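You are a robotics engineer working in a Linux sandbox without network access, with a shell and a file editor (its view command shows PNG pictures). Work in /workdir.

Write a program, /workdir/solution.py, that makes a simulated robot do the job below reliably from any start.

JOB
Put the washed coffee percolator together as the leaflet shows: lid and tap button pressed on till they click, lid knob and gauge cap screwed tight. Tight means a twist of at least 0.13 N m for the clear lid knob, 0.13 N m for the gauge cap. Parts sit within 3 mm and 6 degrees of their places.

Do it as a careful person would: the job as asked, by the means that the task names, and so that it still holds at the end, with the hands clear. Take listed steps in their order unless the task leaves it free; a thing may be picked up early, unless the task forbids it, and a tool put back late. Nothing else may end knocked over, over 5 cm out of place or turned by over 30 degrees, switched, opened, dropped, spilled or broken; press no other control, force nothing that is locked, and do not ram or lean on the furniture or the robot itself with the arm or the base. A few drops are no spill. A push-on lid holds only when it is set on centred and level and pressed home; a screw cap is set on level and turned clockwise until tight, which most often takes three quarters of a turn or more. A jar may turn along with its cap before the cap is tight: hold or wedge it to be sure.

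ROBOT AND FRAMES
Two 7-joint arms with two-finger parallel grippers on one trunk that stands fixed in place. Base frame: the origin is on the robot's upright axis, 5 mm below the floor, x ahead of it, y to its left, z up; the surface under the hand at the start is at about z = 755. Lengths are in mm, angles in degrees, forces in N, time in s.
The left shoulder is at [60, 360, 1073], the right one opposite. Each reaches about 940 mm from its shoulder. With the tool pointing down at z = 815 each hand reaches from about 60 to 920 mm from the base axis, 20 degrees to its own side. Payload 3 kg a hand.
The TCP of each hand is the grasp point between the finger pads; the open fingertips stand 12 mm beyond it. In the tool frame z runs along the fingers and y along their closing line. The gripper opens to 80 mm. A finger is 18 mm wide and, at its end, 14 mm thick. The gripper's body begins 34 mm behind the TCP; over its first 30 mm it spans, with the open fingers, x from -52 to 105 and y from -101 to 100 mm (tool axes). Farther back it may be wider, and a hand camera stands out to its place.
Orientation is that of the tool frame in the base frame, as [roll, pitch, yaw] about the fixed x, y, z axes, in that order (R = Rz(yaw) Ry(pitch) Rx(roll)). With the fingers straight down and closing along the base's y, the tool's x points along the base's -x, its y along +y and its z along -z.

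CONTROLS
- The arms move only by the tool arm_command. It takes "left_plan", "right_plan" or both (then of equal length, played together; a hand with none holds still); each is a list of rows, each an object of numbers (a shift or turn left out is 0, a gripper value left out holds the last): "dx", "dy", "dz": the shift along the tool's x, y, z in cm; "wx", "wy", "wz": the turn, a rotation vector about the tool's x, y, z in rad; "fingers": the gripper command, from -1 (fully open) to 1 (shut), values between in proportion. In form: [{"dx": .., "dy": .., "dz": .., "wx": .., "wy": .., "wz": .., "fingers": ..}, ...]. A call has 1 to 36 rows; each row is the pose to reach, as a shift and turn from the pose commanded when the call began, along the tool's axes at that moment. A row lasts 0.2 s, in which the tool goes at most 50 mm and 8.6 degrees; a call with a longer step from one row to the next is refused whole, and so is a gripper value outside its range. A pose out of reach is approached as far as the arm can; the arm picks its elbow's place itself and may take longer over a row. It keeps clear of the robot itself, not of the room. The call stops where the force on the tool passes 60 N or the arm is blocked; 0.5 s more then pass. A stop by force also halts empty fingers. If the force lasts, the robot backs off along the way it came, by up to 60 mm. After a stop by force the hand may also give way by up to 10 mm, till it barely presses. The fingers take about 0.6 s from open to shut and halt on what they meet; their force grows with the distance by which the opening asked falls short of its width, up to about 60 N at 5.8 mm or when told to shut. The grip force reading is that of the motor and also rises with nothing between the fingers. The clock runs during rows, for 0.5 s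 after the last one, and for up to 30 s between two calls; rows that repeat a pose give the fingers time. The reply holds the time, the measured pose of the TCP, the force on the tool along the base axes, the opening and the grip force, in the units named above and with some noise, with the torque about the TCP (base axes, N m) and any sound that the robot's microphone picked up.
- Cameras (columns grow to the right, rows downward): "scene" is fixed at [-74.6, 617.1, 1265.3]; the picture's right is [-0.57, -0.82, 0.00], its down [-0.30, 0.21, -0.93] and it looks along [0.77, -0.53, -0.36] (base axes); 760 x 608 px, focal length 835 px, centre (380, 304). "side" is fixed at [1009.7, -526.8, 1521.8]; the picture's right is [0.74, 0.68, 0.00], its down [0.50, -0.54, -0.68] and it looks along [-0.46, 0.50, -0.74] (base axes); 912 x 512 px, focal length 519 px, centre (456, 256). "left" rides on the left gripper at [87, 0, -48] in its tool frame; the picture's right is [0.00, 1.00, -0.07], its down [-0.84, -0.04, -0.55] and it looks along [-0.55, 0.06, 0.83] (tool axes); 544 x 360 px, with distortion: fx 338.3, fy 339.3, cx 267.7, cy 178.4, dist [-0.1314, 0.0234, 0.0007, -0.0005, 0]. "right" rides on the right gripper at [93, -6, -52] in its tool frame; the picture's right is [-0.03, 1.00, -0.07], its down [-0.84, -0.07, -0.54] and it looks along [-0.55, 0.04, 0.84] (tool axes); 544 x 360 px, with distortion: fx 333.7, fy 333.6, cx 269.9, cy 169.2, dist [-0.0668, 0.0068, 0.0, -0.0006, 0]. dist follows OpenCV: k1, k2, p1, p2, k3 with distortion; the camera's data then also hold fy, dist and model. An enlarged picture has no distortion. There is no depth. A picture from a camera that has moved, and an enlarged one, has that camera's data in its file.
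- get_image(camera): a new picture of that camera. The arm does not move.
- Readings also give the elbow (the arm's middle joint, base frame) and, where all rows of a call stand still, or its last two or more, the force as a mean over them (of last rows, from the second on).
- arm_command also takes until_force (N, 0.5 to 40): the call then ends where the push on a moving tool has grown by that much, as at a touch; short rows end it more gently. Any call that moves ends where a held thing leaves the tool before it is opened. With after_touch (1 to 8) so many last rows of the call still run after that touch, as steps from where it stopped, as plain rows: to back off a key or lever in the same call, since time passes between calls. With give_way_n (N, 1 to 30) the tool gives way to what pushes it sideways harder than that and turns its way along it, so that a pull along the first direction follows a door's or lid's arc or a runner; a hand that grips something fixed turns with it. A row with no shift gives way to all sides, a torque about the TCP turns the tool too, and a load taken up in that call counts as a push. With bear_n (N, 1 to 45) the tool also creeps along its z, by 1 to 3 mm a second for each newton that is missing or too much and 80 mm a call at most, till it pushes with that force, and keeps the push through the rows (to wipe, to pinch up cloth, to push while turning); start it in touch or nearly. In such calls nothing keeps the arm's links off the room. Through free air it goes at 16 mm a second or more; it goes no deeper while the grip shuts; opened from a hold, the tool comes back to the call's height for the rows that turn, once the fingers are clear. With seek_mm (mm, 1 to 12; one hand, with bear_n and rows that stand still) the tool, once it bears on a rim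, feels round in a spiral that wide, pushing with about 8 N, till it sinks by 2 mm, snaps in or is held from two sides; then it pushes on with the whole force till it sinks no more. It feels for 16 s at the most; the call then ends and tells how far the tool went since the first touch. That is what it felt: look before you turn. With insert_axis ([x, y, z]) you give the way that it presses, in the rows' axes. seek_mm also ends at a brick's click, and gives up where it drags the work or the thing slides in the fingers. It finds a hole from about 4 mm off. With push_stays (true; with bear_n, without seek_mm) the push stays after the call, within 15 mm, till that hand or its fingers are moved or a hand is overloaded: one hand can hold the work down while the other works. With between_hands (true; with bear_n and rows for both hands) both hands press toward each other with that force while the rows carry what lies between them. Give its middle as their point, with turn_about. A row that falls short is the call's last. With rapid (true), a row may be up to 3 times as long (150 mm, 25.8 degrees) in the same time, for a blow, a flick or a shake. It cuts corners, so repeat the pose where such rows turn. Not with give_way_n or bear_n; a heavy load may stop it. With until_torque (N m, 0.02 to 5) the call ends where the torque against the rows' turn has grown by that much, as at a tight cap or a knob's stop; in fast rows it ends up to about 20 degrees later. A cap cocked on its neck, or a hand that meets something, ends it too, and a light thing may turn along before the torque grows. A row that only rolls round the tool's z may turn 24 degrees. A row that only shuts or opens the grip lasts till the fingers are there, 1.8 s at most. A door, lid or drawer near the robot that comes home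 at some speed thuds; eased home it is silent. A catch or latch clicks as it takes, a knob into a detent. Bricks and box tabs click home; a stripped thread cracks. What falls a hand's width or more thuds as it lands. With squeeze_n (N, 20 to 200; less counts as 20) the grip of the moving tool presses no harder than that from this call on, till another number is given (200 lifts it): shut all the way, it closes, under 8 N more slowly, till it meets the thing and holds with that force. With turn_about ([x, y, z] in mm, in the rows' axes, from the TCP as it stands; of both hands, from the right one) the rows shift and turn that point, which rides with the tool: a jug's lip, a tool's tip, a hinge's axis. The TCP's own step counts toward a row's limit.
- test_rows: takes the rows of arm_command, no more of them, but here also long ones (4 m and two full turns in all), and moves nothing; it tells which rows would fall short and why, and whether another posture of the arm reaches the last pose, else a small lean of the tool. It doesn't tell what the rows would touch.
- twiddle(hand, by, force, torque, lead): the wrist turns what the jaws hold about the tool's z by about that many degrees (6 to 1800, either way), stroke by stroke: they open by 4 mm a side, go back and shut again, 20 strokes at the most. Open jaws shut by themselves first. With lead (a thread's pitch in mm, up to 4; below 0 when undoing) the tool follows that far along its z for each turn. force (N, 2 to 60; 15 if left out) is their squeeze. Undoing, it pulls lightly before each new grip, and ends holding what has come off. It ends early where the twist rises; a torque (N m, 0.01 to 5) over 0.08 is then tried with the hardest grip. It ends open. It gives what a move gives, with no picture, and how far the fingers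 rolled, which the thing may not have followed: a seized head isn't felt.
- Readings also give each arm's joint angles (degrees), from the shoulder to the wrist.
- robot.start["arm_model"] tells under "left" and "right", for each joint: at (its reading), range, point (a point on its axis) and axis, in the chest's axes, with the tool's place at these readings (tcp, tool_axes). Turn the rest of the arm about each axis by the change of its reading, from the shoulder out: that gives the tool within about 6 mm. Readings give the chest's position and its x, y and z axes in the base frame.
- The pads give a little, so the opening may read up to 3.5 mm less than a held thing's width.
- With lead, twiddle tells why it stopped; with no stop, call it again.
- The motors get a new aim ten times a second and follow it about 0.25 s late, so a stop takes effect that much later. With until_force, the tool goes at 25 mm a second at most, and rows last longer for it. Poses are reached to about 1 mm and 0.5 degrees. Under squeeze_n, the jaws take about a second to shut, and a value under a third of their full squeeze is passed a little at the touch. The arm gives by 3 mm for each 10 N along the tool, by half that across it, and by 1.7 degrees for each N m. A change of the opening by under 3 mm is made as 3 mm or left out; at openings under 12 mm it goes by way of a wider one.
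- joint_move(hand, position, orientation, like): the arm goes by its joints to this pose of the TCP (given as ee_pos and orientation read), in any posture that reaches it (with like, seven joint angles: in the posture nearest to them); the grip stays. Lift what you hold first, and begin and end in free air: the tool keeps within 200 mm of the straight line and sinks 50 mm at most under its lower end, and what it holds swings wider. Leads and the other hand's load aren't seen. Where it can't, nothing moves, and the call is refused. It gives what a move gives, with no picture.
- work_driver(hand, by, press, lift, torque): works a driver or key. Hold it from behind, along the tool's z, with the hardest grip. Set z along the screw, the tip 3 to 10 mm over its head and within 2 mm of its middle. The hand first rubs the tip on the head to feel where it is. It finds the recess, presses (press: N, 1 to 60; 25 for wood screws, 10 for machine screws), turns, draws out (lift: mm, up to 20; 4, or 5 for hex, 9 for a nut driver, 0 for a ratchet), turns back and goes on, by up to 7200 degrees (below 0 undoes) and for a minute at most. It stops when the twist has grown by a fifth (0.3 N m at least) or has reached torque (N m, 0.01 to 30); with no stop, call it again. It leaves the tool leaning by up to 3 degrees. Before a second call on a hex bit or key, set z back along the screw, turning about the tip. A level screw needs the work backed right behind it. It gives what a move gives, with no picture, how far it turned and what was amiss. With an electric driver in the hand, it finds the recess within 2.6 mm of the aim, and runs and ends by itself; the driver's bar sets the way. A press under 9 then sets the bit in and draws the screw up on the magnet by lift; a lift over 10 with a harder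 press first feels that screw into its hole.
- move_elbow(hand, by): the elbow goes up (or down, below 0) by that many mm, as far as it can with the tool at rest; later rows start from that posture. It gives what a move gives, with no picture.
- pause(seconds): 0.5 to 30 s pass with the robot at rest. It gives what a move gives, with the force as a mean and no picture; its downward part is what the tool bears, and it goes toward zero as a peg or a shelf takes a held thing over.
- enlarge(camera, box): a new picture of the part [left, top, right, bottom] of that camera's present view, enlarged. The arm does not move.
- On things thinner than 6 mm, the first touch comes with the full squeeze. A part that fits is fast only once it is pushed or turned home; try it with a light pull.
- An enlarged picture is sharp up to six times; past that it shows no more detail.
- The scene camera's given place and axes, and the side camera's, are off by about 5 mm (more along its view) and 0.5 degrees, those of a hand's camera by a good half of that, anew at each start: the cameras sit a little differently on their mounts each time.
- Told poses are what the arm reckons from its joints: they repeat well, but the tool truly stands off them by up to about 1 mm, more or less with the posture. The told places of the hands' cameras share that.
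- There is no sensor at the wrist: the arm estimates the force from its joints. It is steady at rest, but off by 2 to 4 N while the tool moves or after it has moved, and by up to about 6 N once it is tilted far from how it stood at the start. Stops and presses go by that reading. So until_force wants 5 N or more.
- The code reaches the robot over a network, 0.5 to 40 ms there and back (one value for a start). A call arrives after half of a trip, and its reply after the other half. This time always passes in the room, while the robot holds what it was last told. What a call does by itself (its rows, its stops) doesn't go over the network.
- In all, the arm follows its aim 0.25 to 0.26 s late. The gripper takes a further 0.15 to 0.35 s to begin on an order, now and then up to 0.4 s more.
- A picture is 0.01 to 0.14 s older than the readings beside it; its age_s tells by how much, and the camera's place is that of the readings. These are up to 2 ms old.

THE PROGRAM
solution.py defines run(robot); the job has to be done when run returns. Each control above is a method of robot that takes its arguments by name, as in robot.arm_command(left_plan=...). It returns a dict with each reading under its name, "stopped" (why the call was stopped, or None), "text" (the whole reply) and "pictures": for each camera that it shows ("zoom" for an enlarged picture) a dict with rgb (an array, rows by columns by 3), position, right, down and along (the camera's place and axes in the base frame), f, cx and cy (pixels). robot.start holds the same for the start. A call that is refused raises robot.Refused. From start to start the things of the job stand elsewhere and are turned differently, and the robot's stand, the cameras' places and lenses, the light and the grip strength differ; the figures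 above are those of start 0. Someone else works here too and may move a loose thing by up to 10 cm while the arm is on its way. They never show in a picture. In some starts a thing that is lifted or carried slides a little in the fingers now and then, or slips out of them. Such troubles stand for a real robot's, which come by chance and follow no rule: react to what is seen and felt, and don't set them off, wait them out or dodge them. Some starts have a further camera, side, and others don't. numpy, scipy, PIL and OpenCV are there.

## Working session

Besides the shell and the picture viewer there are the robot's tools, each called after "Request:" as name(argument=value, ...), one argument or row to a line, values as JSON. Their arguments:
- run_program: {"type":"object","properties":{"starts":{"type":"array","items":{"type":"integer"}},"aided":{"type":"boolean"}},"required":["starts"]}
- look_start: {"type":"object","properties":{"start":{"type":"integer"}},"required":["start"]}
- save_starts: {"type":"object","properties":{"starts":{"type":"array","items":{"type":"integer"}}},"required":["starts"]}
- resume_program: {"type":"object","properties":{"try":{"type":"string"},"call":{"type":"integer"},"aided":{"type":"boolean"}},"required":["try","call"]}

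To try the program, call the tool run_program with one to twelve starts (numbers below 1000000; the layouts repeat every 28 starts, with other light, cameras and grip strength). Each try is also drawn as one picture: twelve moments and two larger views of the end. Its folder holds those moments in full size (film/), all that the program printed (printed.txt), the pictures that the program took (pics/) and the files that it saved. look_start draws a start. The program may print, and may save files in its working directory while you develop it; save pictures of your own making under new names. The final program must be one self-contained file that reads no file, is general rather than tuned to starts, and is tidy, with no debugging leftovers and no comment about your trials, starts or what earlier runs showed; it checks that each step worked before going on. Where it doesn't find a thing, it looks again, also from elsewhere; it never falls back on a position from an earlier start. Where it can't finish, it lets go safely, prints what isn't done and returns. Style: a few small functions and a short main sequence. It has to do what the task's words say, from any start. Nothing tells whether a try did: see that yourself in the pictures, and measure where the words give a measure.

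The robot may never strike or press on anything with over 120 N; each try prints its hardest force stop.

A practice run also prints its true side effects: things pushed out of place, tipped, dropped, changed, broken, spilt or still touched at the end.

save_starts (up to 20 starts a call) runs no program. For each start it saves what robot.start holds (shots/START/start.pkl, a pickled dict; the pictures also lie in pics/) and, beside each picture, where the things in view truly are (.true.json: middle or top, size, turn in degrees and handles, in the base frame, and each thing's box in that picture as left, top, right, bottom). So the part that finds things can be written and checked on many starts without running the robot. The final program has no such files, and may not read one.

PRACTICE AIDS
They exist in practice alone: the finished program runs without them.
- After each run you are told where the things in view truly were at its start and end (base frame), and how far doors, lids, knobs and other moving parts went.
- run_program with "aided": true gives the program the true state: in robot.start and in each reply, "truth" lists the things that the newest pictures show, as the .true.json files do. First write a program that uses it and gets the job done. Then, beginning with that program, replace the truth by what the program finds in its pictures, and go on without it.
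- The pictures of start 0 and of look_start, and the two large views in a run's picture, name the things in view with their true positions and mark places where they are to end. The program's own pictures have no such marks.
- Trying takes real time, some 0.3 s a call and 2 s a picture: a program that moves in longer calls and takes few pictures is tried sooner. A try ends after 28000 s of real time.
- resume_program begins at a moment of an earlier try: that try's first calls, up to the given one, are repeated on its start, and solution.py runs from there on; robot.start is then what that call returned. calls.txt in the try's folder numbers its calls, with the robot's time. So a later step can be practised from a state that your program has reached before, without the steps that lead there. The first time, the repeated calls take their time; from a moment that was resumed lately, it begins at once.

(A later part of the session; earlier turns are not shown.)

Request:
run_program(
  starts=[0,2,21],
  aided=true,
)

```text
start 0: the program ran to its end; ended at 431 s after 319 calls; force stops 0; side effects: none; picture: runs/015_start0/film.png
truly, at the start (base frame, mm): coffee percolator middle [643.0, 19.0, 856.0], turned -103.0 degrees; pump stem middle [598.0, 340.0, 838.0], turned 171.0 degrees; basket spring middle [502.0, 253.0, 770.0], turned 120.0 degrees; brass collar middle [724.0, 253.0, 765.0], turned -82.0 degrees; coffee basket middle [626.0, 245.0, 781.0], turned -14.0 degrees; spreader plate middle [755.0, 350.0, 769.0], turned -16.0 degrees; gauge tube middle [666.0, -297.0, 823.0], turned 17.0 degrees; percolator lid middle [775.0, -223.0, 776.0], turned -179.0 degrees; clear lid knob middle [641.0, -216.0, 774.0], turned -79.0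 degrees; gauge cap middle [596.0, -239.0, 773.0], turned -122.0 degrees; tap button middle [632.0, -287.0, 771.0], turned 14.0 degrees; green parts tray middle [718.0, -239.0, 767.0], turned -73.0 degrees; green parts tray middle [634.0, 311.0, 763.0], turned -87.0 degrees; coffee percolator leaflet middle [883.0, 41.0, 1042.0], turned -84.0 degrees; mash mill crank middle [1055.0, 150.0, 1070.0], turned to -0.0 degrees (shut 0.0, open 360.0)
truly, at the end (base frame, mm): coffee percolator middle [643.0, 19.0, 856.0], turned -103.0 degrees; pump stem middle [667.0, 14.0, 876.0], turned 141.0 degrees; brass collar middle [667.0, 15.0, 888.0], turned -147.0 degrees; coffee basket middle [667.0, 13.0, 914.0], turned -24.0 degrees; spreader plate middle [667.0, 13.0, 943.0], turned -51.0 degrees; gauge tube middle [666.0, -296.0, 823.0], turned 17.0 degrees; percolator lid middle [667.0, 14.0, 966.0], turned -100.0 degrees; clear lid knob middle [641.0, -216.0, 774.0], turned -79.0 degrees; gauge cap middle [597.0, -239.0, 773.0], turned -122.0 degrees; tap button middle [632.0, -287.0, 771.0], turned 14.0 degrees
truly, parts that move: mash mill crank turns from 0 (shut) to 360 (open) degrees: -0 at the start, -0 to -0 on the way, -0 at the end; cheese grater crank turns from 0 (shut) to 360 (open) degrees: -0 at the start, -0 to -0 on the way, -0 at the end
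Trouble: the pot does not show well
Trouble: the pot does not show well
Trouble: the pot does not show well
Trouble: the pot does not show well
Trouble: the pot does not show well
Trouble: the pot does not show well
Not done: lid, lid knob, gauge tube, gauge cap, tap button
t 431.4 calls 319 cpu 79

start 2: the program ran to its end; ended at 524 s after 365 calls; force stops 0; side effects: none; picture: runs/015_start2/film.png
truly, at the start (base frame, mm): coffee percolator middle [730.0, 100.0, 863.0], turned -80.0 degrees; pump stem middle [585.0, 321.0, 843.0], turned 30.0 degrees; basket spring middle [640.0, 284.0, 771.0], turned 126.0 degrees; brass collar middle [753.0, 427.0, 766.0], turned -133.0 degrees; coffee basket middle [719.0, 346.0, 783.0], turned 41.0 degrees; spreader plate middle [834.0, 467.0, 770.0], turned 127.0 degrees; gauge tube middle [744.0, -236.0, 829.0], turned -154.0 degrees; percolator lid middle [854.0, -114.0, 778.0], turned 167.0 degrees; clear lid knob middle [705.0, -127.0, 776.0], turned -15.0 degrees; gauge cap middle [673.0, -243.0, 775.0], turned -174.0 degrees; tap button middle [640.0, -163.0, 773.0], turned -131.0 degrees; green parts tray middle [736.0, 403.0, 763.0], turned -82.0 degrees; coffee percolator leaflet middle [1001.0, 138.0, 1043.0], turned -84.0 degrees; green parts tray middle [796.0, -163.0, 769.0], turned -74.0 degrees
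truly, at the end (base frame, mm): coffee percolator middle [730.0, 100.0, 863.0], turned -80.0 degrees; pump stem middle [755.0, 104.0, 884.0], turned 42.0 degrees; basket spring middle [754.0, 103.0, 883.0], turned 150.0 degrees; brass collar middle [754.0, 104.0, 898.0], turned -48.0 degrees; coffee basket middle [756.0, 105.0, 925.0], turned 21.0 degrees; spreader plate middle [755.0, 105.0, 956.0], turned 77.0 degrees; gauge tube middle [744.0, -236.0, 829.0], turned -154.0 degrees; percolator lid middle [755.0, 104.0, 980.0], turned -168.0 degrees; clear lid knob middle [705.0, -127.0, 776.0], turned -15.0 degrees; gauge cap middle [673.0, -243.0, 775.0], turned -174.0 degrees; tap button middle [640.0, -163.0, 773.0], turned -131.0 degrees
truly, parts that move: mash mill crank turns from 0 (shut) to 360 (open) degrees: -0 at the start, -0 to -0 on the way, -0 at the end; cheese grater crank turns from 0 (shut) to 360 (open) degrees: -0 at the start, -0 to -0 on the way, -0 at the end
Trouble: the coffee basket is not where it was seen
Trouble: the pot does not show well
Trouble: the pot does not show well
Trouble: the pot does not show well
Trouble: the pot does not show well
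Trouble: the pot does not show well
Trouble: the pot does not show well
Not done: lid, lid knob, gauge tube, gauge cap, tap button
t 524.4 calls 365 cpu 107

start 21: the program ran to its end; ended at 276 s after 173 calls; force stops 0; side effects: none; picture: runs/015_start21/film.png
truly, at the start (base frame, mm): coffee percolator middle [629.0, 77.0, 853.0], turned -76.0 degrees; pump stem middle [527.0, -149.0, 834.0], turned 50.0 degrees; basket spring middle [757.0, -252.0, 763.0], turned 115.0 degrees; brass collar middle [554.0, -237.0, 759.0], turned 2.0 degrees; coffee basket middle [649.0, -243.0, 775.0], turned -91.0 degrees; spreader plate middle [745.0, -138.0, 762.0], turned 49.0 degrees; gauge tube middle [622.0, 290.0, 820.0], turned -169.0 degrees; percolator lid middle [769.0, 342.0, 770.0], turned -112.0 degrees; clear lid knob middle [622.0, 406.0, 768.0], turned 175.0 degrees; gauge cap middle [549.0, 315.0, 767.0], turned -165.0 degrees; tap button middle [548.0, 355.0, 765.0], turned -28.0 degrees; green parts tray middle [656.0, -199.0, 756.0], turned -86.0 degrees; green parts tray middle [681.0, 327.0, 761.0], turned -91.0 degrees; coffee percolator leaflet middle [910.0, 54.0, 1036.0], turned -94.0 degrees
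truly, at the end (base frame, mm): coffee percolator middle [629.0, 77.0, 853.0], turned -76.0 degrees; pump stem middle [527.0, -149.0, 834.0], turned 50.0 degrees; basket spring middle [757.0, -252.0, 763.0], turned 115.0 degrees; brass collar middle [554.0, -237.0, 759.0], turned 2.0 degrees; coffee basket middle [649.0, -243.0, 775.0], turned -91.0 degrees; spreader plate middle [745.0, -138.0, 762.0], turned 49.0 degrees; gauge tube middle [622.0, 290.0, 820.0], turned -169.0 degrees; percolator lid middle [769.0, 342.0, 770.0], turned -112.0 degrees; clear lid knob middle [622.0, 406.0, 768.0], turned 175.0 degrees; gauge cap middle [549.0, 315.0, 767.0], turned -165.0 degrees; tap button middle [548.0, 355.0, 765.0], turned -28.0 degrees; coffee percolator leaflet middle [910.0, 54.0, 1036.0], turned -94.0 degrees; green parts tray middle [656.0, -199.0, 756.0], turned -86.0 degrees; green parts tray middle [681.0, 327.0, 761.0], turned -91.0 degrees
truly, parts that move: mash mill crank turns from 0 (shut) to 360 (open) degrees: -0 at the start, -0 to -0 on the way, -0 at the end
Trouble: the left hand fell short
Trouble: the left hand fell short
Trouble: the pump stem does not show in its place
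Trouble: the left hand fell short
Trouble: the left hand fell short
Trouble: the pump stem does not show in its place
Not done: pump stem, basket spring, brass collar, coffee basket, spreader plate, lid, lid knob, gauge tube, gauge cap, tap button
t 275.7 calls 173 cpu 127
```

```bash
cd /workdir; wc -l src/*.py; cat src/a_geo.py src/b_shapes.py
```

```text
  145 src/a_geo.py
   52 src/b_shapes.py
  161 src/c_vis.py
  121 src/d_hand.py
  199 src/e_bench.py
  103 src/f_plan.py
  256 src/g_work.py
 1037 total
"""Put a coffee percolator together.

Every part is a solid of revolution, so it is found by laying its outline on the edges in the
hand cameras' pictures. Lengths are in mm, for a percolator of nominal size; angles in degrees.
"""
from collections import namedtuple
from contextlib import suppress
from functools import cached_property, lru_cache
from itertools import product
from operator import itemgetter

import cv2
import numpy as np
from scipy.spatial import KDTree
from scipy.spatial.transform import Rotation

X, Y, UP = np.eye(3)
FINGERS_DOWN = np.diag([-1., 1, -1])
norm = np.linalg.norm
inv = np.linalg.inv
first = itemgetter(0)


class Trouble(Exception):
    """A step did not work."""


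def need(condition, otherwise):
    if not condition:
        raise Trouble(otherwise)


# ------------------------------------------------------------------ geometry

def unit(v):
    return v / (norm(v, axis=-1, keepdims=True) + 1e-12)


def turn(vector):
    return Rotation.from_rotvec(vector, degrees=True).as_matrix()


def heading(angle):
    return turn(angle * UP) @ X


def bearing(v):
    return np.degrees(np.arctan2(v[1], v[0]))


def wrap(angle):
    return (angle + 180) % 360 - 180


def frame(at=(0, 0, 0), axes=np.eye(3)):
    pose = np.eye(4)
    pose[:3, :3], pose[:3, 3] = axes, at
    return pose


def apply(pose, points):
    return points @ pose[:3, :3].T + pose[:3, 3]


def shifted(pose, by):
    return frame(by) @ pose


def grid(*axes):
    return np.stack(np.meshgrid(*axes, indexing="ij"), -1).reshape(-1, len(axes)).astype(float)


def block(*spans):
    """Points that fill a box."""
    return grid(*[np.linspace(low, high, int(high - low) // 6 + 2) for low, high in spans])


def between(a, b):
    """The least turn that brings direction a to direction b."""
    return turn(unit(np.cross(a, b)) * np.degrees(np.arccos(np.clip(unit(a) @ unit(b), -1, 1))))


def tilt(pose):
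    return np.degrees(np.arccos(np.clip(unit(pose[:3, 2])[2], -1, 1)))


def attitude(yaw, lean=0, roll=0):
    """Tool axes: fingers down, swung by lean away from the camera's side, then turned by yaw."""
    return Rotation.from_euler("ZYX", [yaw, -lean, roll], degrees=True).as_matrix() @ FINGERS_DOWN


class Shape:
    """A solid of revolution: its (radius, height) profile, and the corners that show as rings.

    lit marks rings whose inside is brighter (1) or darker (-1) than their outside.
    """

    def __init__(self, profile, rings, lit=None):
        self.profile, self.rings, self.lit = np.array(profile, float), rings, lit or {}
        self.radius, self.height = self.profile.max(0)
        self.low = self.profile[:, 1].min()
        self.middle = UP * (self.low + self.height) / 2
        self.solid = np.zeros((int(8 * (self.height - self.low)) + 34, int(8 * self.radius) + 18), np.uint8)
        cv2.fillPoly(self.solid, [np.int32(8 * (self.profile - [0, self.low - 2]) + .5)], 1)
        self.solid = cv2.erode(self.solid, np.ones((3, 3)))
        skin = np.vstack([np.linspace(a, b, int(norm(b - a) / 8) + 1, endpoint=False)
                          for a, b in zip(self.profile, self.profile[1:])])
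        self.cloud = np.array([(r * np.cos(a), r * np.sin(a), z) for r, z in skin
                               for a in np.linspace(0, 2 * np.pi, int(r) + 8)])

    def inside(self, points):
        row = np.clip(8 * (points[..., 2] - self.low + 2) + .5, 0, self.solid.shape[0] - 1)
        col = np.clip(8 * np.hypot(points[..., 0], points[..., 1]) + .5, 0, self.solid.shape[1] - 1)
        return self.solid[row.astype(int), col.astype(int)] > 0

    def outline(self, eye, step):
        """The edges seen from eye, about step radians apart, as rows of point, tangent and lit."""
        sight = eye - self.middle
        rows = self.edges(round(np.arcsin(unit(sight)[2]) * 30) / 30, 1.1 ** round(np.log(norm(sight)) / np.log(1.1)),
                          step)
        spin = turn(bearing(sight) * UP).T
        return np.hstack([rows[:, :3] @ spin, rows[:, 3:6] @ spin, rows[:, 6:]])

    @lru_cache(5000)
    def edges(self, elevation, distance, step):
        eye, rows = self.middle + distance * (np.cos(elevation) * X + np.sin(elevation) * UP), []

        def add(r, z, a, tangent, lit=0):
            rows.append(np.column_stack(np.broadcast_arrays(r * np.cos(a), r * np.sin(a), z, *tangent, lit)))

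        for i in self.rings:
            r, z = self.profile[i]
            a = np.linspace(0, 2 * np.pi, int(np.clip(6.3 * r / step / distance, 8, 90)), endpoint=False)
            add(r, z, a, (-np.sin(a), np.cos(a), 0), self.lit.get(i, 0))
        for (r0, z0), (r1, z1) in zip(self.profile, self.profile[1:]):
            slope = (r1 - r0) / max(z1 - z0, 1e-6)
            cosine = (r0 + slope * (eye[2] - z0)) / eye[0]
            if z1 - z0 > 2.5 and abs(cosine) < 1:
                n = int(np.clip((z1 - z0) * np.cos(elevation) / step / distance, 1, 40))
                z = z0 + (z1 - z0) * (np.arange(n) + .5) / n
                for a in np.arccos(cosine) * np.array([-1, 1]):
                    add(r0 + slope * (z - z0), z, a, (slope * np.cos(a), slope * np.sin(a), 1))
        rows = np.vstack(rows)
        depth = np.arange(.7, 3 * self.radius, .8)[:, None]
        return rows[~self.inside(rows[:, None, :3] + unit(eye - rows[:, None, :3]) * depth).any(1)]
# ------------------------------------------------------------------ the percolator

RIM = Shape([(67.9, 208.6), (65.3, 208.6)], [0, 1], {0: 1, 1: -1})
BODY = Shape([(0, 45), (67.9, 45), (67.9, 208.6), (65.3, 208.6), (65.3, 50), (0, 50)], [2])
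SOCKET = Shape([(0, 0), (10, 0), (10, 19), (6.3, 19), (6.3, 1), (0, 1)], [1, 2, 3])
GAUGE = Shape([(0, 153.7), (12.5, 153.7), (12.5, 171.3), (9.6, 171.3), (9.6, 178.1), (8.8, 179), (6.5, 177.6),
               (6.5, 155), (0, 155)], [1, 2, 3, 4, 6])
TAP = Shape([(0, 28), (5.5, 28), (11.6, 44), (11.6, 73.7), (6.8, 73.7), (6.8, 82), (5.4, 83.5), (0, 83.5)],
            [1, 3, 4, 5, 6])
STEM = Shape([(0, 0), (17.5, 0), (19.4, 1.4), (19.4, 7.3), (4.9, 15.1), (4.9, 63.7), (9.7, 67.5), (9.7, 69.5),
              (4.9, 69.5), (4.9, 158.8), (2.8, 160.9), (0, 160.9)], [2, 7, 10])
SPRING = Shape([(0, 0), (8.5, 0), (8.5, 18.6), (0, 18.6)], [1, 2])
COLLAR = Shape([(0, 0), (13.5, 0), (13.4, 9.6), (6.5, 9.6), (5.6, 8.6), (5.6, .5), (0, .5)], [1, 2, 3, 4])
BASKET = Shape([(0, 0), (50.5, .5), (50.5, 41.6), (48, 41.6), (48, 2.8), (8.6, 2.8), (8.6, 42), (5.7, 42),
                (5.7, 3), (0, 3)], [1, 2, 3, 5, 6, 7])
SPREADER = Shape([(0, 0), (52.3, 0), (52.3, 2.8), (10.5, 2.8), (10.5, 17.4), (5.7, 17.4), (5.7, 1), (0, 1)],
                 [1, 2, 3, 4, 5])
LID = Shape([(0, 0), (64.8, 0), (64.8, 3.8), (70.8, 3.8), (70.8, 6.8), (20.3, 11.4), (20.3, 25), (14.5, 25),
             (14.5, 32), (11.6, 32.7), (11.6, 20), (0, 20)], [3, 4, 5, 6, 7, 8, 9])
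KNOB = Shape([(0, 0), (18.1, 0), (18.3, 8.5), (18.5, 17.9), (15.9, 23.8), (9, 28.2), (0, 29.3)], [1, 2, 3])
TUBE = Shape([(0, 0), (5.8, 0), (5.8, 131), (4.8, 132), (0, 132)], [1, 2, 3])
CAP = Shape([(0, 0), (13.4, 0), (13.4, 23.3), (13.1, 25.6), (11.7, 27.1), (0, 27.1)], [1, 3, 4])
BUTTON = Shape([(0, 0), (12.6, 0), (12.6, 19.4), (0, 22.3)], [1, 2])


COVER = Shape(LID.profile + [0, 201], LID.rings)
GREEN, TINTS = (-.5, 1, -.5), {BUTTON: (5, -5, 0), COLLAR: (5, 0, -5)}

# The pot's frame has its origin on the table and its x axis toward the tap.
CENTRE, AT_GAUGE, AT_TAP = np.zeros(3), 97.4 * heading(42.8), 113 * X
POT = [Shape([(76, 0), (76, 50), (68, 50), (68, 208.6), (65, 208.6)], []).cloud,
       block((-28, 28), (68, 101), (170, 181)), block((-28, 28), (-101, -68), (170, 181)),
       np.vstack([TAP.cloud + AT_TAP, block((76, 105), (-9, 9), (45, 65))]),
       np.vstack([GAUGE.cloud + AT_GAUGE, SPRING.cloud + .8 * AT_GAUGE + 152 * UP]),
       np.vstack([BUTTON.cloud + share * AT_GAUGE + 51 * UP for share in (.8, 1)])]
LEAFLET = grid([0], range(-230, 231, 10), range(-16, 330, 8))
LEAFLET[:, 0] = .53 * LEAFLET[:, 2].clip(0)

# grip: the grasp point's height over the part's base, and width: the part's width there. site and mark: where on
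# the pot it goes, and what shows that place. mouth, rest and seat: the heights of its base as it meets the pot, when
# it is set on, and when it is home. fastening: how it gets home. tilts: how it may lie when it has fallen over.
Part = namedtuple("Part", "name shape grip width site mark mouth rest seat fastening tilts")
PARTS = [Part("pump stem", STEM, 151, 10, CENTRE, RIM, 209, 45, 45, None, (96, 90, 82, 73)),
         Part("basket spring", SPRING, 16, 17, CENTRE, RIM, 206, 114.5, 114.5, None, (90,)),
         Part("brass collar", COLLAR, 13, 27, CENTRE, RIM, 206, 134, 134, None, (90,)),
         Part("coffee basket", BASKET, 42, 17, CENTRE, RIM, 206, 144, 144, None, (90,)),
         Part("spreader plate", SPREADER, 17, 21, CENTRE, RIM, 206, 186, 186, None, ()),
         Part("lid", LID, 25, 41, CENTRE, RIM, 209, 202.3, 201, "press", ()),
         Part("lid knob", KNOB, 15, 37, CENTRE, COVER, 234, 233.6, 226.7, "screw", (90, 180)),
         Part("gauge tube", TUBE, 126, 12, AT_GAUGE, GAUGE, 179, 68, 60.5, None, (90, 85)),
         Part("gauge cap", CAP, 23, 27, AT_GAUGE, GAUGE, 193, 177.5, 171.3, "screw", (90, 180)),
         Part("tap button", BUTTON, 18, 25, AT_TAP, TAP, 84, 75.5, 73.7, "press", (90, 180))]
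```

```bash
cd /workdir; cat src/c_vis.py src/d_hand.py
```

```text
# ------------------------------------------------------------------ seeing

class View:
    """A hand camera's picture with its colour gradients."""

    def __init__(self, picture, hand):
        self.rgb, self.f, self.hand = picture["rgb"], picture["f"], hand
        self.centre, self.size = np.array([picture["cx"], picture["cy"]]) - .5, np.array(self.rgb.shape[1::-1])
        self.given = camera_pose(picture)
        smooth = cv2.GaussianBlur(22 * np.sqrt(np.float32(self.rgb) + 30), (0, 0), 1)
        self.gx, self.gy = (cv2.Sobel(smooth, -1, dx, 1 - dx) / 8 for dx in (1, 0))
        self.noise = max(.25, np.percentile(np.sqrt((self.gx ** 2 + self.gy ** 2).sum(2)), 25))
        self.open = np.pad(np.ones(self.size[::-1] - 6, np.uint8), 3)

    @property
    def camera(self):
        """The transform from the base frame to the camera's."""
        return inv(shifted(self.given @ self.hand.mount, self.hand.bias))

    def pixels(self, points):
        """Where points, given in the camera's frame, show."""
        return self.centre + self.f * points[..., :2] / np.maximum(points[..., 2:], 1)

    def index(self, pixels):
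        return tuple(np.clip(pixels[..., k] + .5, 0, self.size[k] - 1).astype(int) for k in (1, 0))

    def shown(self, points):
        """The share of these points of the base frame that can be seen."""
        return self.open[self.index(self.pixels(apply(self.camera, points)))].mean()

    def cover(self, points):
        """Leave out the part of the picture that a known thing fills."""
        hull = cv2.convexHull(np.int32(self.pixels(apply(self.camera, points)).clip(-9999, 9999)))
        cv2.polylines(cv2.fillConvexPoly(self.open, hull, 0), [hull], True, 0, 7)

    def colours(self, points):
        """The shares of red, green and blue at points of the base frame; zero where they do not show."""
        index = self.index(self.pixels(apply(self.camera, points)))
        rgb = cv2.blur(self.rgb, (3, 3))[index] + 8.
        return rgb / rgb.sum(-1, keepdims=True) * self.open[index][..., None]

    def outline(self, shape, pose, spacing=5):
        """The edge rows of a shape at pose, in the camera's frame, spacing pixels apart."""
        return shape.outline(inv(pose)[:3, 3], spacing / self.f)

    def trace(self, rows, pose):
        """Pixels and normals of edge rows."""
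        pixels = self.pixels(apply(pose, rows[:, :3]))
        along = self.pixels(apply(pose, rows[:, :3] + .1 * rows[:, 3:6])) - pixels
        return pixels, unit(along)[:, ::-1] * [1, -1]

    def strength(self, across, along):
        """How surely, from 0 to 1, there is an edge with these gradients across and along it."""
        aligned = np.clip((across ** 2 - 3 * along ** 2) / (across ** 2 + along ** 2 + 1e-6), 0, 1)
        return aligned * across ** 2 / (across ** 2 + 9 * self.noise ** 2) * np.sqrt(across / (across + 4))

    def edges(self, pixels, normals, lit, reach):
        """Offsets and strengths of the edges met along each normal."""
        steps = np.arange(-reach, reach + .1, .5)
        spots = np.float32(pixels[:, None] + steps[:, None] * normals[:, None])
        gx, gy = (cv2.remap(g, spots, None, cv2.INTER_CUBIC) for g in (self.gx, self.gy))
        nx, ny = normals.T[:, :, None, None]
        slope = gx * nx + gy * ny
        across, along = norm(slope, axis=2), norm(gx * ny - gy * nx, axis=2)[:, 1:-1]
        before, here, after = across[:, :-2], across[:, 1:-1], across[:, 2:]
        peak = (here > before) & (here >= after) & (slope.sum(2)[:, 1:-1] * lit[:, None] >= 0)
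        offset = steps[1:-1] + peak * .25 * (before - after) / np.minimum(before - 2 * here + after, -1e-6)
        return offset, peak * self.strength(here, along)

    @cached_property
    def ridges(self):
        """For 12 normals, how much more each pixel is an edge than its surroundings are."""
        slopes = [norm(self.gx * nx + self.gy * ny, axis=2) for nx, ny, _ in map(heading, range(0, 180, 15))]
        maps = [self.strength(slopes[k], slopes[k - 6]) for k in range(12)]
        return np.float16([cv2.GaussianBlur(m, (0, 0), .8) - cv2.GaussianBlur(m, (0, 0), 12) for m in maps])

    def match(self, rows, pose, shifts):
        """How well edge rows lie on the picture's edges, for each shift of their pose in the base frame."""
        camera = self.camera
        normals = self.trace(rows, camera @ pose)[1]
        row, col = self.index(self.pixels(apply(camera @ pose, rows[:, :3]) + (shifts @ camera[:3, :3].T)[:, None]))
        ridges = np.float32(self.ridges[np.rint(bearing(normals.T) / 15).astype(int) % 12, row, col])
        return (ridges * self.open[row, col]).mean(1)


def camera_pose(picture):
    return frame(picture["position"], np.column_stack([picture[k] for k in ("right", "down", "along")]))


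def sweep(views, shape, pose, shifts):
    """How well a shape shows in each view, for each shift of its pose."""
    scores = np.zeros((len(views), len(shifts)))
    tiles = shifts[:, :2] // 100 @ [1000, 1]
    for tile in np.unique(tiles):
        group = shifts[tiles == tile]
        there = shifted(pose, group.mean(0))
        for view, score in zip(views, scores):
            if view.shown(group + apply(pose, shape.middle)) or view.shown(apply(there, shape.cloud[::9])):
                rows = view.outline(shape, view.camera @ there, 3)
                score[tiles == tile] = view.match(rows[::len(rows) // 90 + 1], there, group - group.mean(0))
    return scores


def peaks(scores, spots, count, apart=15):
    """The indices of the best spots that lie apart from each other."""
    scores, best = scores.copy(), []
    for _ in range(count):
        best.append(scores.argmax())
        scores[norm(spots - spots[best[-1]], axis=1) < apart] = -9
    return best


def adjust(scene, x, slack):
    """Lay outlines on the pictures' edges, starting up to about slack pixels off.

    scene(x) lists (view, shape, pose in the camera's frame) for the unknowns x, each expected
    within about 1 of zero. Returns x and, for each entry, the share of its outline that is found.
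    """
    count = len(x)
    for step, blur in enumerate(np.geomspace(slack, .7, 9)):
        entries = scene(x)
        if step % 4 == 0:
            outlines = [view.outline(shape, pose) for view, shape, pose in entries]
        nudged = [scene(x + dx) for dx in 1e-3 * np.eye(count)]
        terms = []
        for i, ((view, _, pose), rows) in enumerate(zip(entries, outlines)):
            pixels, normals = view.trace(rows, pose)
            offset, strength = view.edges(pixels, normals, rows[:, 6], round(3 * blur) + 2)
            moved = np.array([view.pixels(apply(other[i][2], rows[:, :3])) for other in nudged])
            shown = view.open[view.index(pixels)]
            terms.append((offset, strength * shown[:, None], 1e3 * ((moved - pixels) * normals).sum(2).T,
                          shown, np.full(len(rows), i)))
        offset, strength, rate, shown, entry = map(np.concatenate, zip(*terms))
        dx = np.zeros(count)
        for _ in range(6):
            pull = strength * np.exp(-.5 * ((offset - (rate @ dx)[:, None]) / blur) ** 2)
            total = pull.sum(1)
            found = total / (total + .15)
            weighted = rate.T * found / (4 * blur ** 2)
            aim = (pull * offset).sum(1) / (total + 1e-9)
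            dx = np.linalg.solve(weighted @ rate + np.eye(count), weighted @ aim - x)
        x = x + dx
    return x, np.bincount(entry, found) / np.maximum(np.bincount(entry, shown), 10)


def fit(views, shape, pose, freedom, about=None):
    """Find a shape near a pose. freedom: the likely shifts and turns, in the frame about."""
    about = frame(apply(pose, shape.middle)) if about is None else about
    basis = np.diag(np.pad(freedom, (0, 6 - len(freedom))))[np.flatnonzero(freedom)]
    cameras, local = [view.camera for view in views], inv(about) @ pose

    def placed(x):
        move = x @ basis
        return about @ frame(move[:3], turn(move[3:])) @ local

    trials = grid(*[np.linspace(-3, 3, 2 * min(int(4 * f), 12) + 1) * f * (f >= .25) for f in freedom[:3]])
    starts = trials @ np.linalg.pinv(basis)[:3]
    scores = sweep(views, shape, pose, trials @ about[:3, :3].T).mean(0) * (1 - .03 * (starts ** 2).sum(1))
    x, found = adjust(lambda x: [(v, shape, c @ placed(x)) for v, c in zip(views, cameras)], starts[scores.argmax()], 4)
    return placed(x), found

# ------------------------------------------------------------------ hands

class Hand:
    """One arm with its gripper and camera."""

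    def __init__(self, robot, side):
        self.robot, self.side, self.sign = robot, side, 1 if side == "left" else -1
        self.shoulder = robot.start["chest position"] + np.array(robot.start["arm_model"][side]["point"][0])
        self.mount, self.bias, self.way, self.load = np.eye(4), np.zeros(3), [], None
        self.note(robot.start)
        self.lens = robot.start["pictures"][side]
        self.camera = inv(self.pose) @ camera_pose(self.lens)

    def note(self, reply):
        axes = Rotation.from_euler("xyz", reply[self.side + "_orientation"], degrees=True).as_matrix()
        self.pose = frame(reply[self.side + "_ee_pos"] + self.bias, axes)
        self.at = self.pose[:3, 3]
        self.width = reply[self.side + "_gripper_width"]
        self.force = np.array(reply[self.side + "_force"])
        self.reply = reply
        return reply

    def angles(self, pose):
        """Yaw, lean and roll of a tool pose, with the yaw in the range that the wrist can roll through."""
        yaw, pitch, roll = Rotation.from_matrix(pose[:3, :3] @ FINGERS_DOWN).as_euler("ZYX", degrees=True)
        return np.array([self.easy_yaw(pose) + wrap(yaw - self.easy_yaw(pose)), -pitch, roll])

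    def easy_yaw(self, pose):
        return bearing(pose[:3, 3] - self.shoulder) - 45 * self.sign

    def stretch(self, pose):
        """By how much a tool pose lies beyond the arm's easy reach."""
        wrist = apply(inv(pose), self.shoulder) + 207 * UP
        return np.hypot(np.hypot(*wrist[:2]) - 88, wrist[2]) - 695

    def command(self, rows, **options):
        try:
            return self.note(self.robot.arm_command(**{self.side + "_plan": rows}, **options))
        except self.robot.Refused as refusal:
            raise Trouble(refusal) from refusal

    def rows(self, poses):
        moves = [inv(self.pose) @ pose for pose in poses]
        values = [[*m[:3, 3] / 10, *Rotation.from_matrix(m[:3, :3]).as_rotvec()] for m in moves]
        return [dict(zip(("dx", "dy", "dz", "wx", "wy", "wz"), map(float, row))) for row in values]

    def line(self, goals, step):
        """Poses at most step mm and a row's turn apart, in straight lines through the goals."""
        stops, poses = [np.r_[pose[:3, 3], self.angles(pose)] for pose in (self.pose, *goals)], []
        for start, end in zip(stops, stops[1:]):
            count = int(max(norm((end - start)[:3]) / step, norm((end - start)[3:]) / 7.5)) + 1
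            poses += [frame(p[:3], attitude(*p[3:])) for p in np.linspace(start, end, count + 1)[1:]]
        return poses

    def move(self, *goals, step=40):
        """Go through the goals and come to rest."""
        poses = self.line(goals, step) + [goals[-1]] * 2
        for row in range(0, len(poses), 36):
            stopped = self.command(self.rows(poses[row:row + 36]))["stopped"]
            need(not stopped, stopped)
        need(norm(goals[-1][:3, 3] - self.at) < 8, f"the {self.side} hand fell short")

    def settle(self, goal):
        for _ in range(3):
            if norm(goal[:3, 3] - self.at) > .35:
                self.move(goal, step=20)

    def feel(self, goal):
        """Go slowly to a goal; tells whether a touch ended the move."""
        return bool(self.command(self.rows(self.line([goal], 3 + norm(goal[:3, 3] - self.at) / 40)),
                                 until_force=6)["stopped"])

    def twist(self, by, step, sink=0, **options):
        """Roll clockwise about the fingers, sinking by so many mm; tells whether the move was stopped."""
        shares = np.linspace(0, 1, int(abs(by) / step) + 2)[1:]
        rows = [{"wz": float(np.radians(by) * share), "dz": float(sink / 10 * share)} for share in shares]
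        return bool(self.command(rows, **options)["stopped"])

    def enter(self, way):
        """Come to the upper end of a way down, and remember it as the way back."""
        self.move(shifted(self.pose, max(0, way[-1][2, 3] - self.at[2]) * UP), way[-1])
        self.way = way

    def leave(self):
        """Go back up the way that the hand came down."""
        way, self.way = [pose for pose in self.way if pose[2, 3] > self.at[2] + 1], []
        if way:
            self.move(shifted(self.pose, min(25, way[0][2, 3] - self.at[2]) * UP), *way, step=25)

    def open(self, width):
        self.command([{"fingers": float(np.clip(1 - width / 40, -1, 1))}] * 2)

    def shut(self, squeeze):
        self.command([{"fingers": 1}] * 2, squeeze_n=squeeze)

    def aimed(self, target, inward, lean, distance, off=(0, 0)):
        """A tool pose within reach whose camera has target at that distance, off its axis by (right, down)."""
        sight = apply(self.camera, distance * unit(np.array([*off, 1])))
        for more in range(0, 45, 3):
            axes = attitude(-self.sign * inward, lean + more / 2)
            pose = frame(target - axes @ sight + 2 * more * unit(self.shoulder - target), axes)
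            if self.stretch(pose) < 0:
                break
        return pose

    def zoom(self, middle, half):
        """A picture of part of the view; its middle and half its size are shares of the whole."""
        middle = np.clip(middle, half, 1 - half)
        box = np.rint([(middle + way * half) * self.lens["rgb"].shape[1::-1] for way in (-1, 1)]).astype(int)
        return View(self.robot.enlarge(camera=self.side, box=box.ravel().tolist())["pictures"]["zoom"], self)

    def look(self, target=None, radius=0):
        """A picture of everything in view, or of the ball round target."""
        if target is None:
            return self.zoom([.5, .5], .5)
        lens, spot = self.lens, apply(inv(self.pose @ self.camera @ self.mount), target)
        size, depth = lens["rgb"].shape[1::-1], max(spot[2], 1)
        ray = np.clip(spot[:2] / depth, -1, 1)
        pixel = [lens["cx"], lens["cy"]] + lens["f"] * ray * (1 + lens.get("dist", [0])[0] * ray @ ray)
        return self.zoom(pixel / size, np.clip(lens["f"] * radius / depth / size[1], 1 / 12, .5))
```

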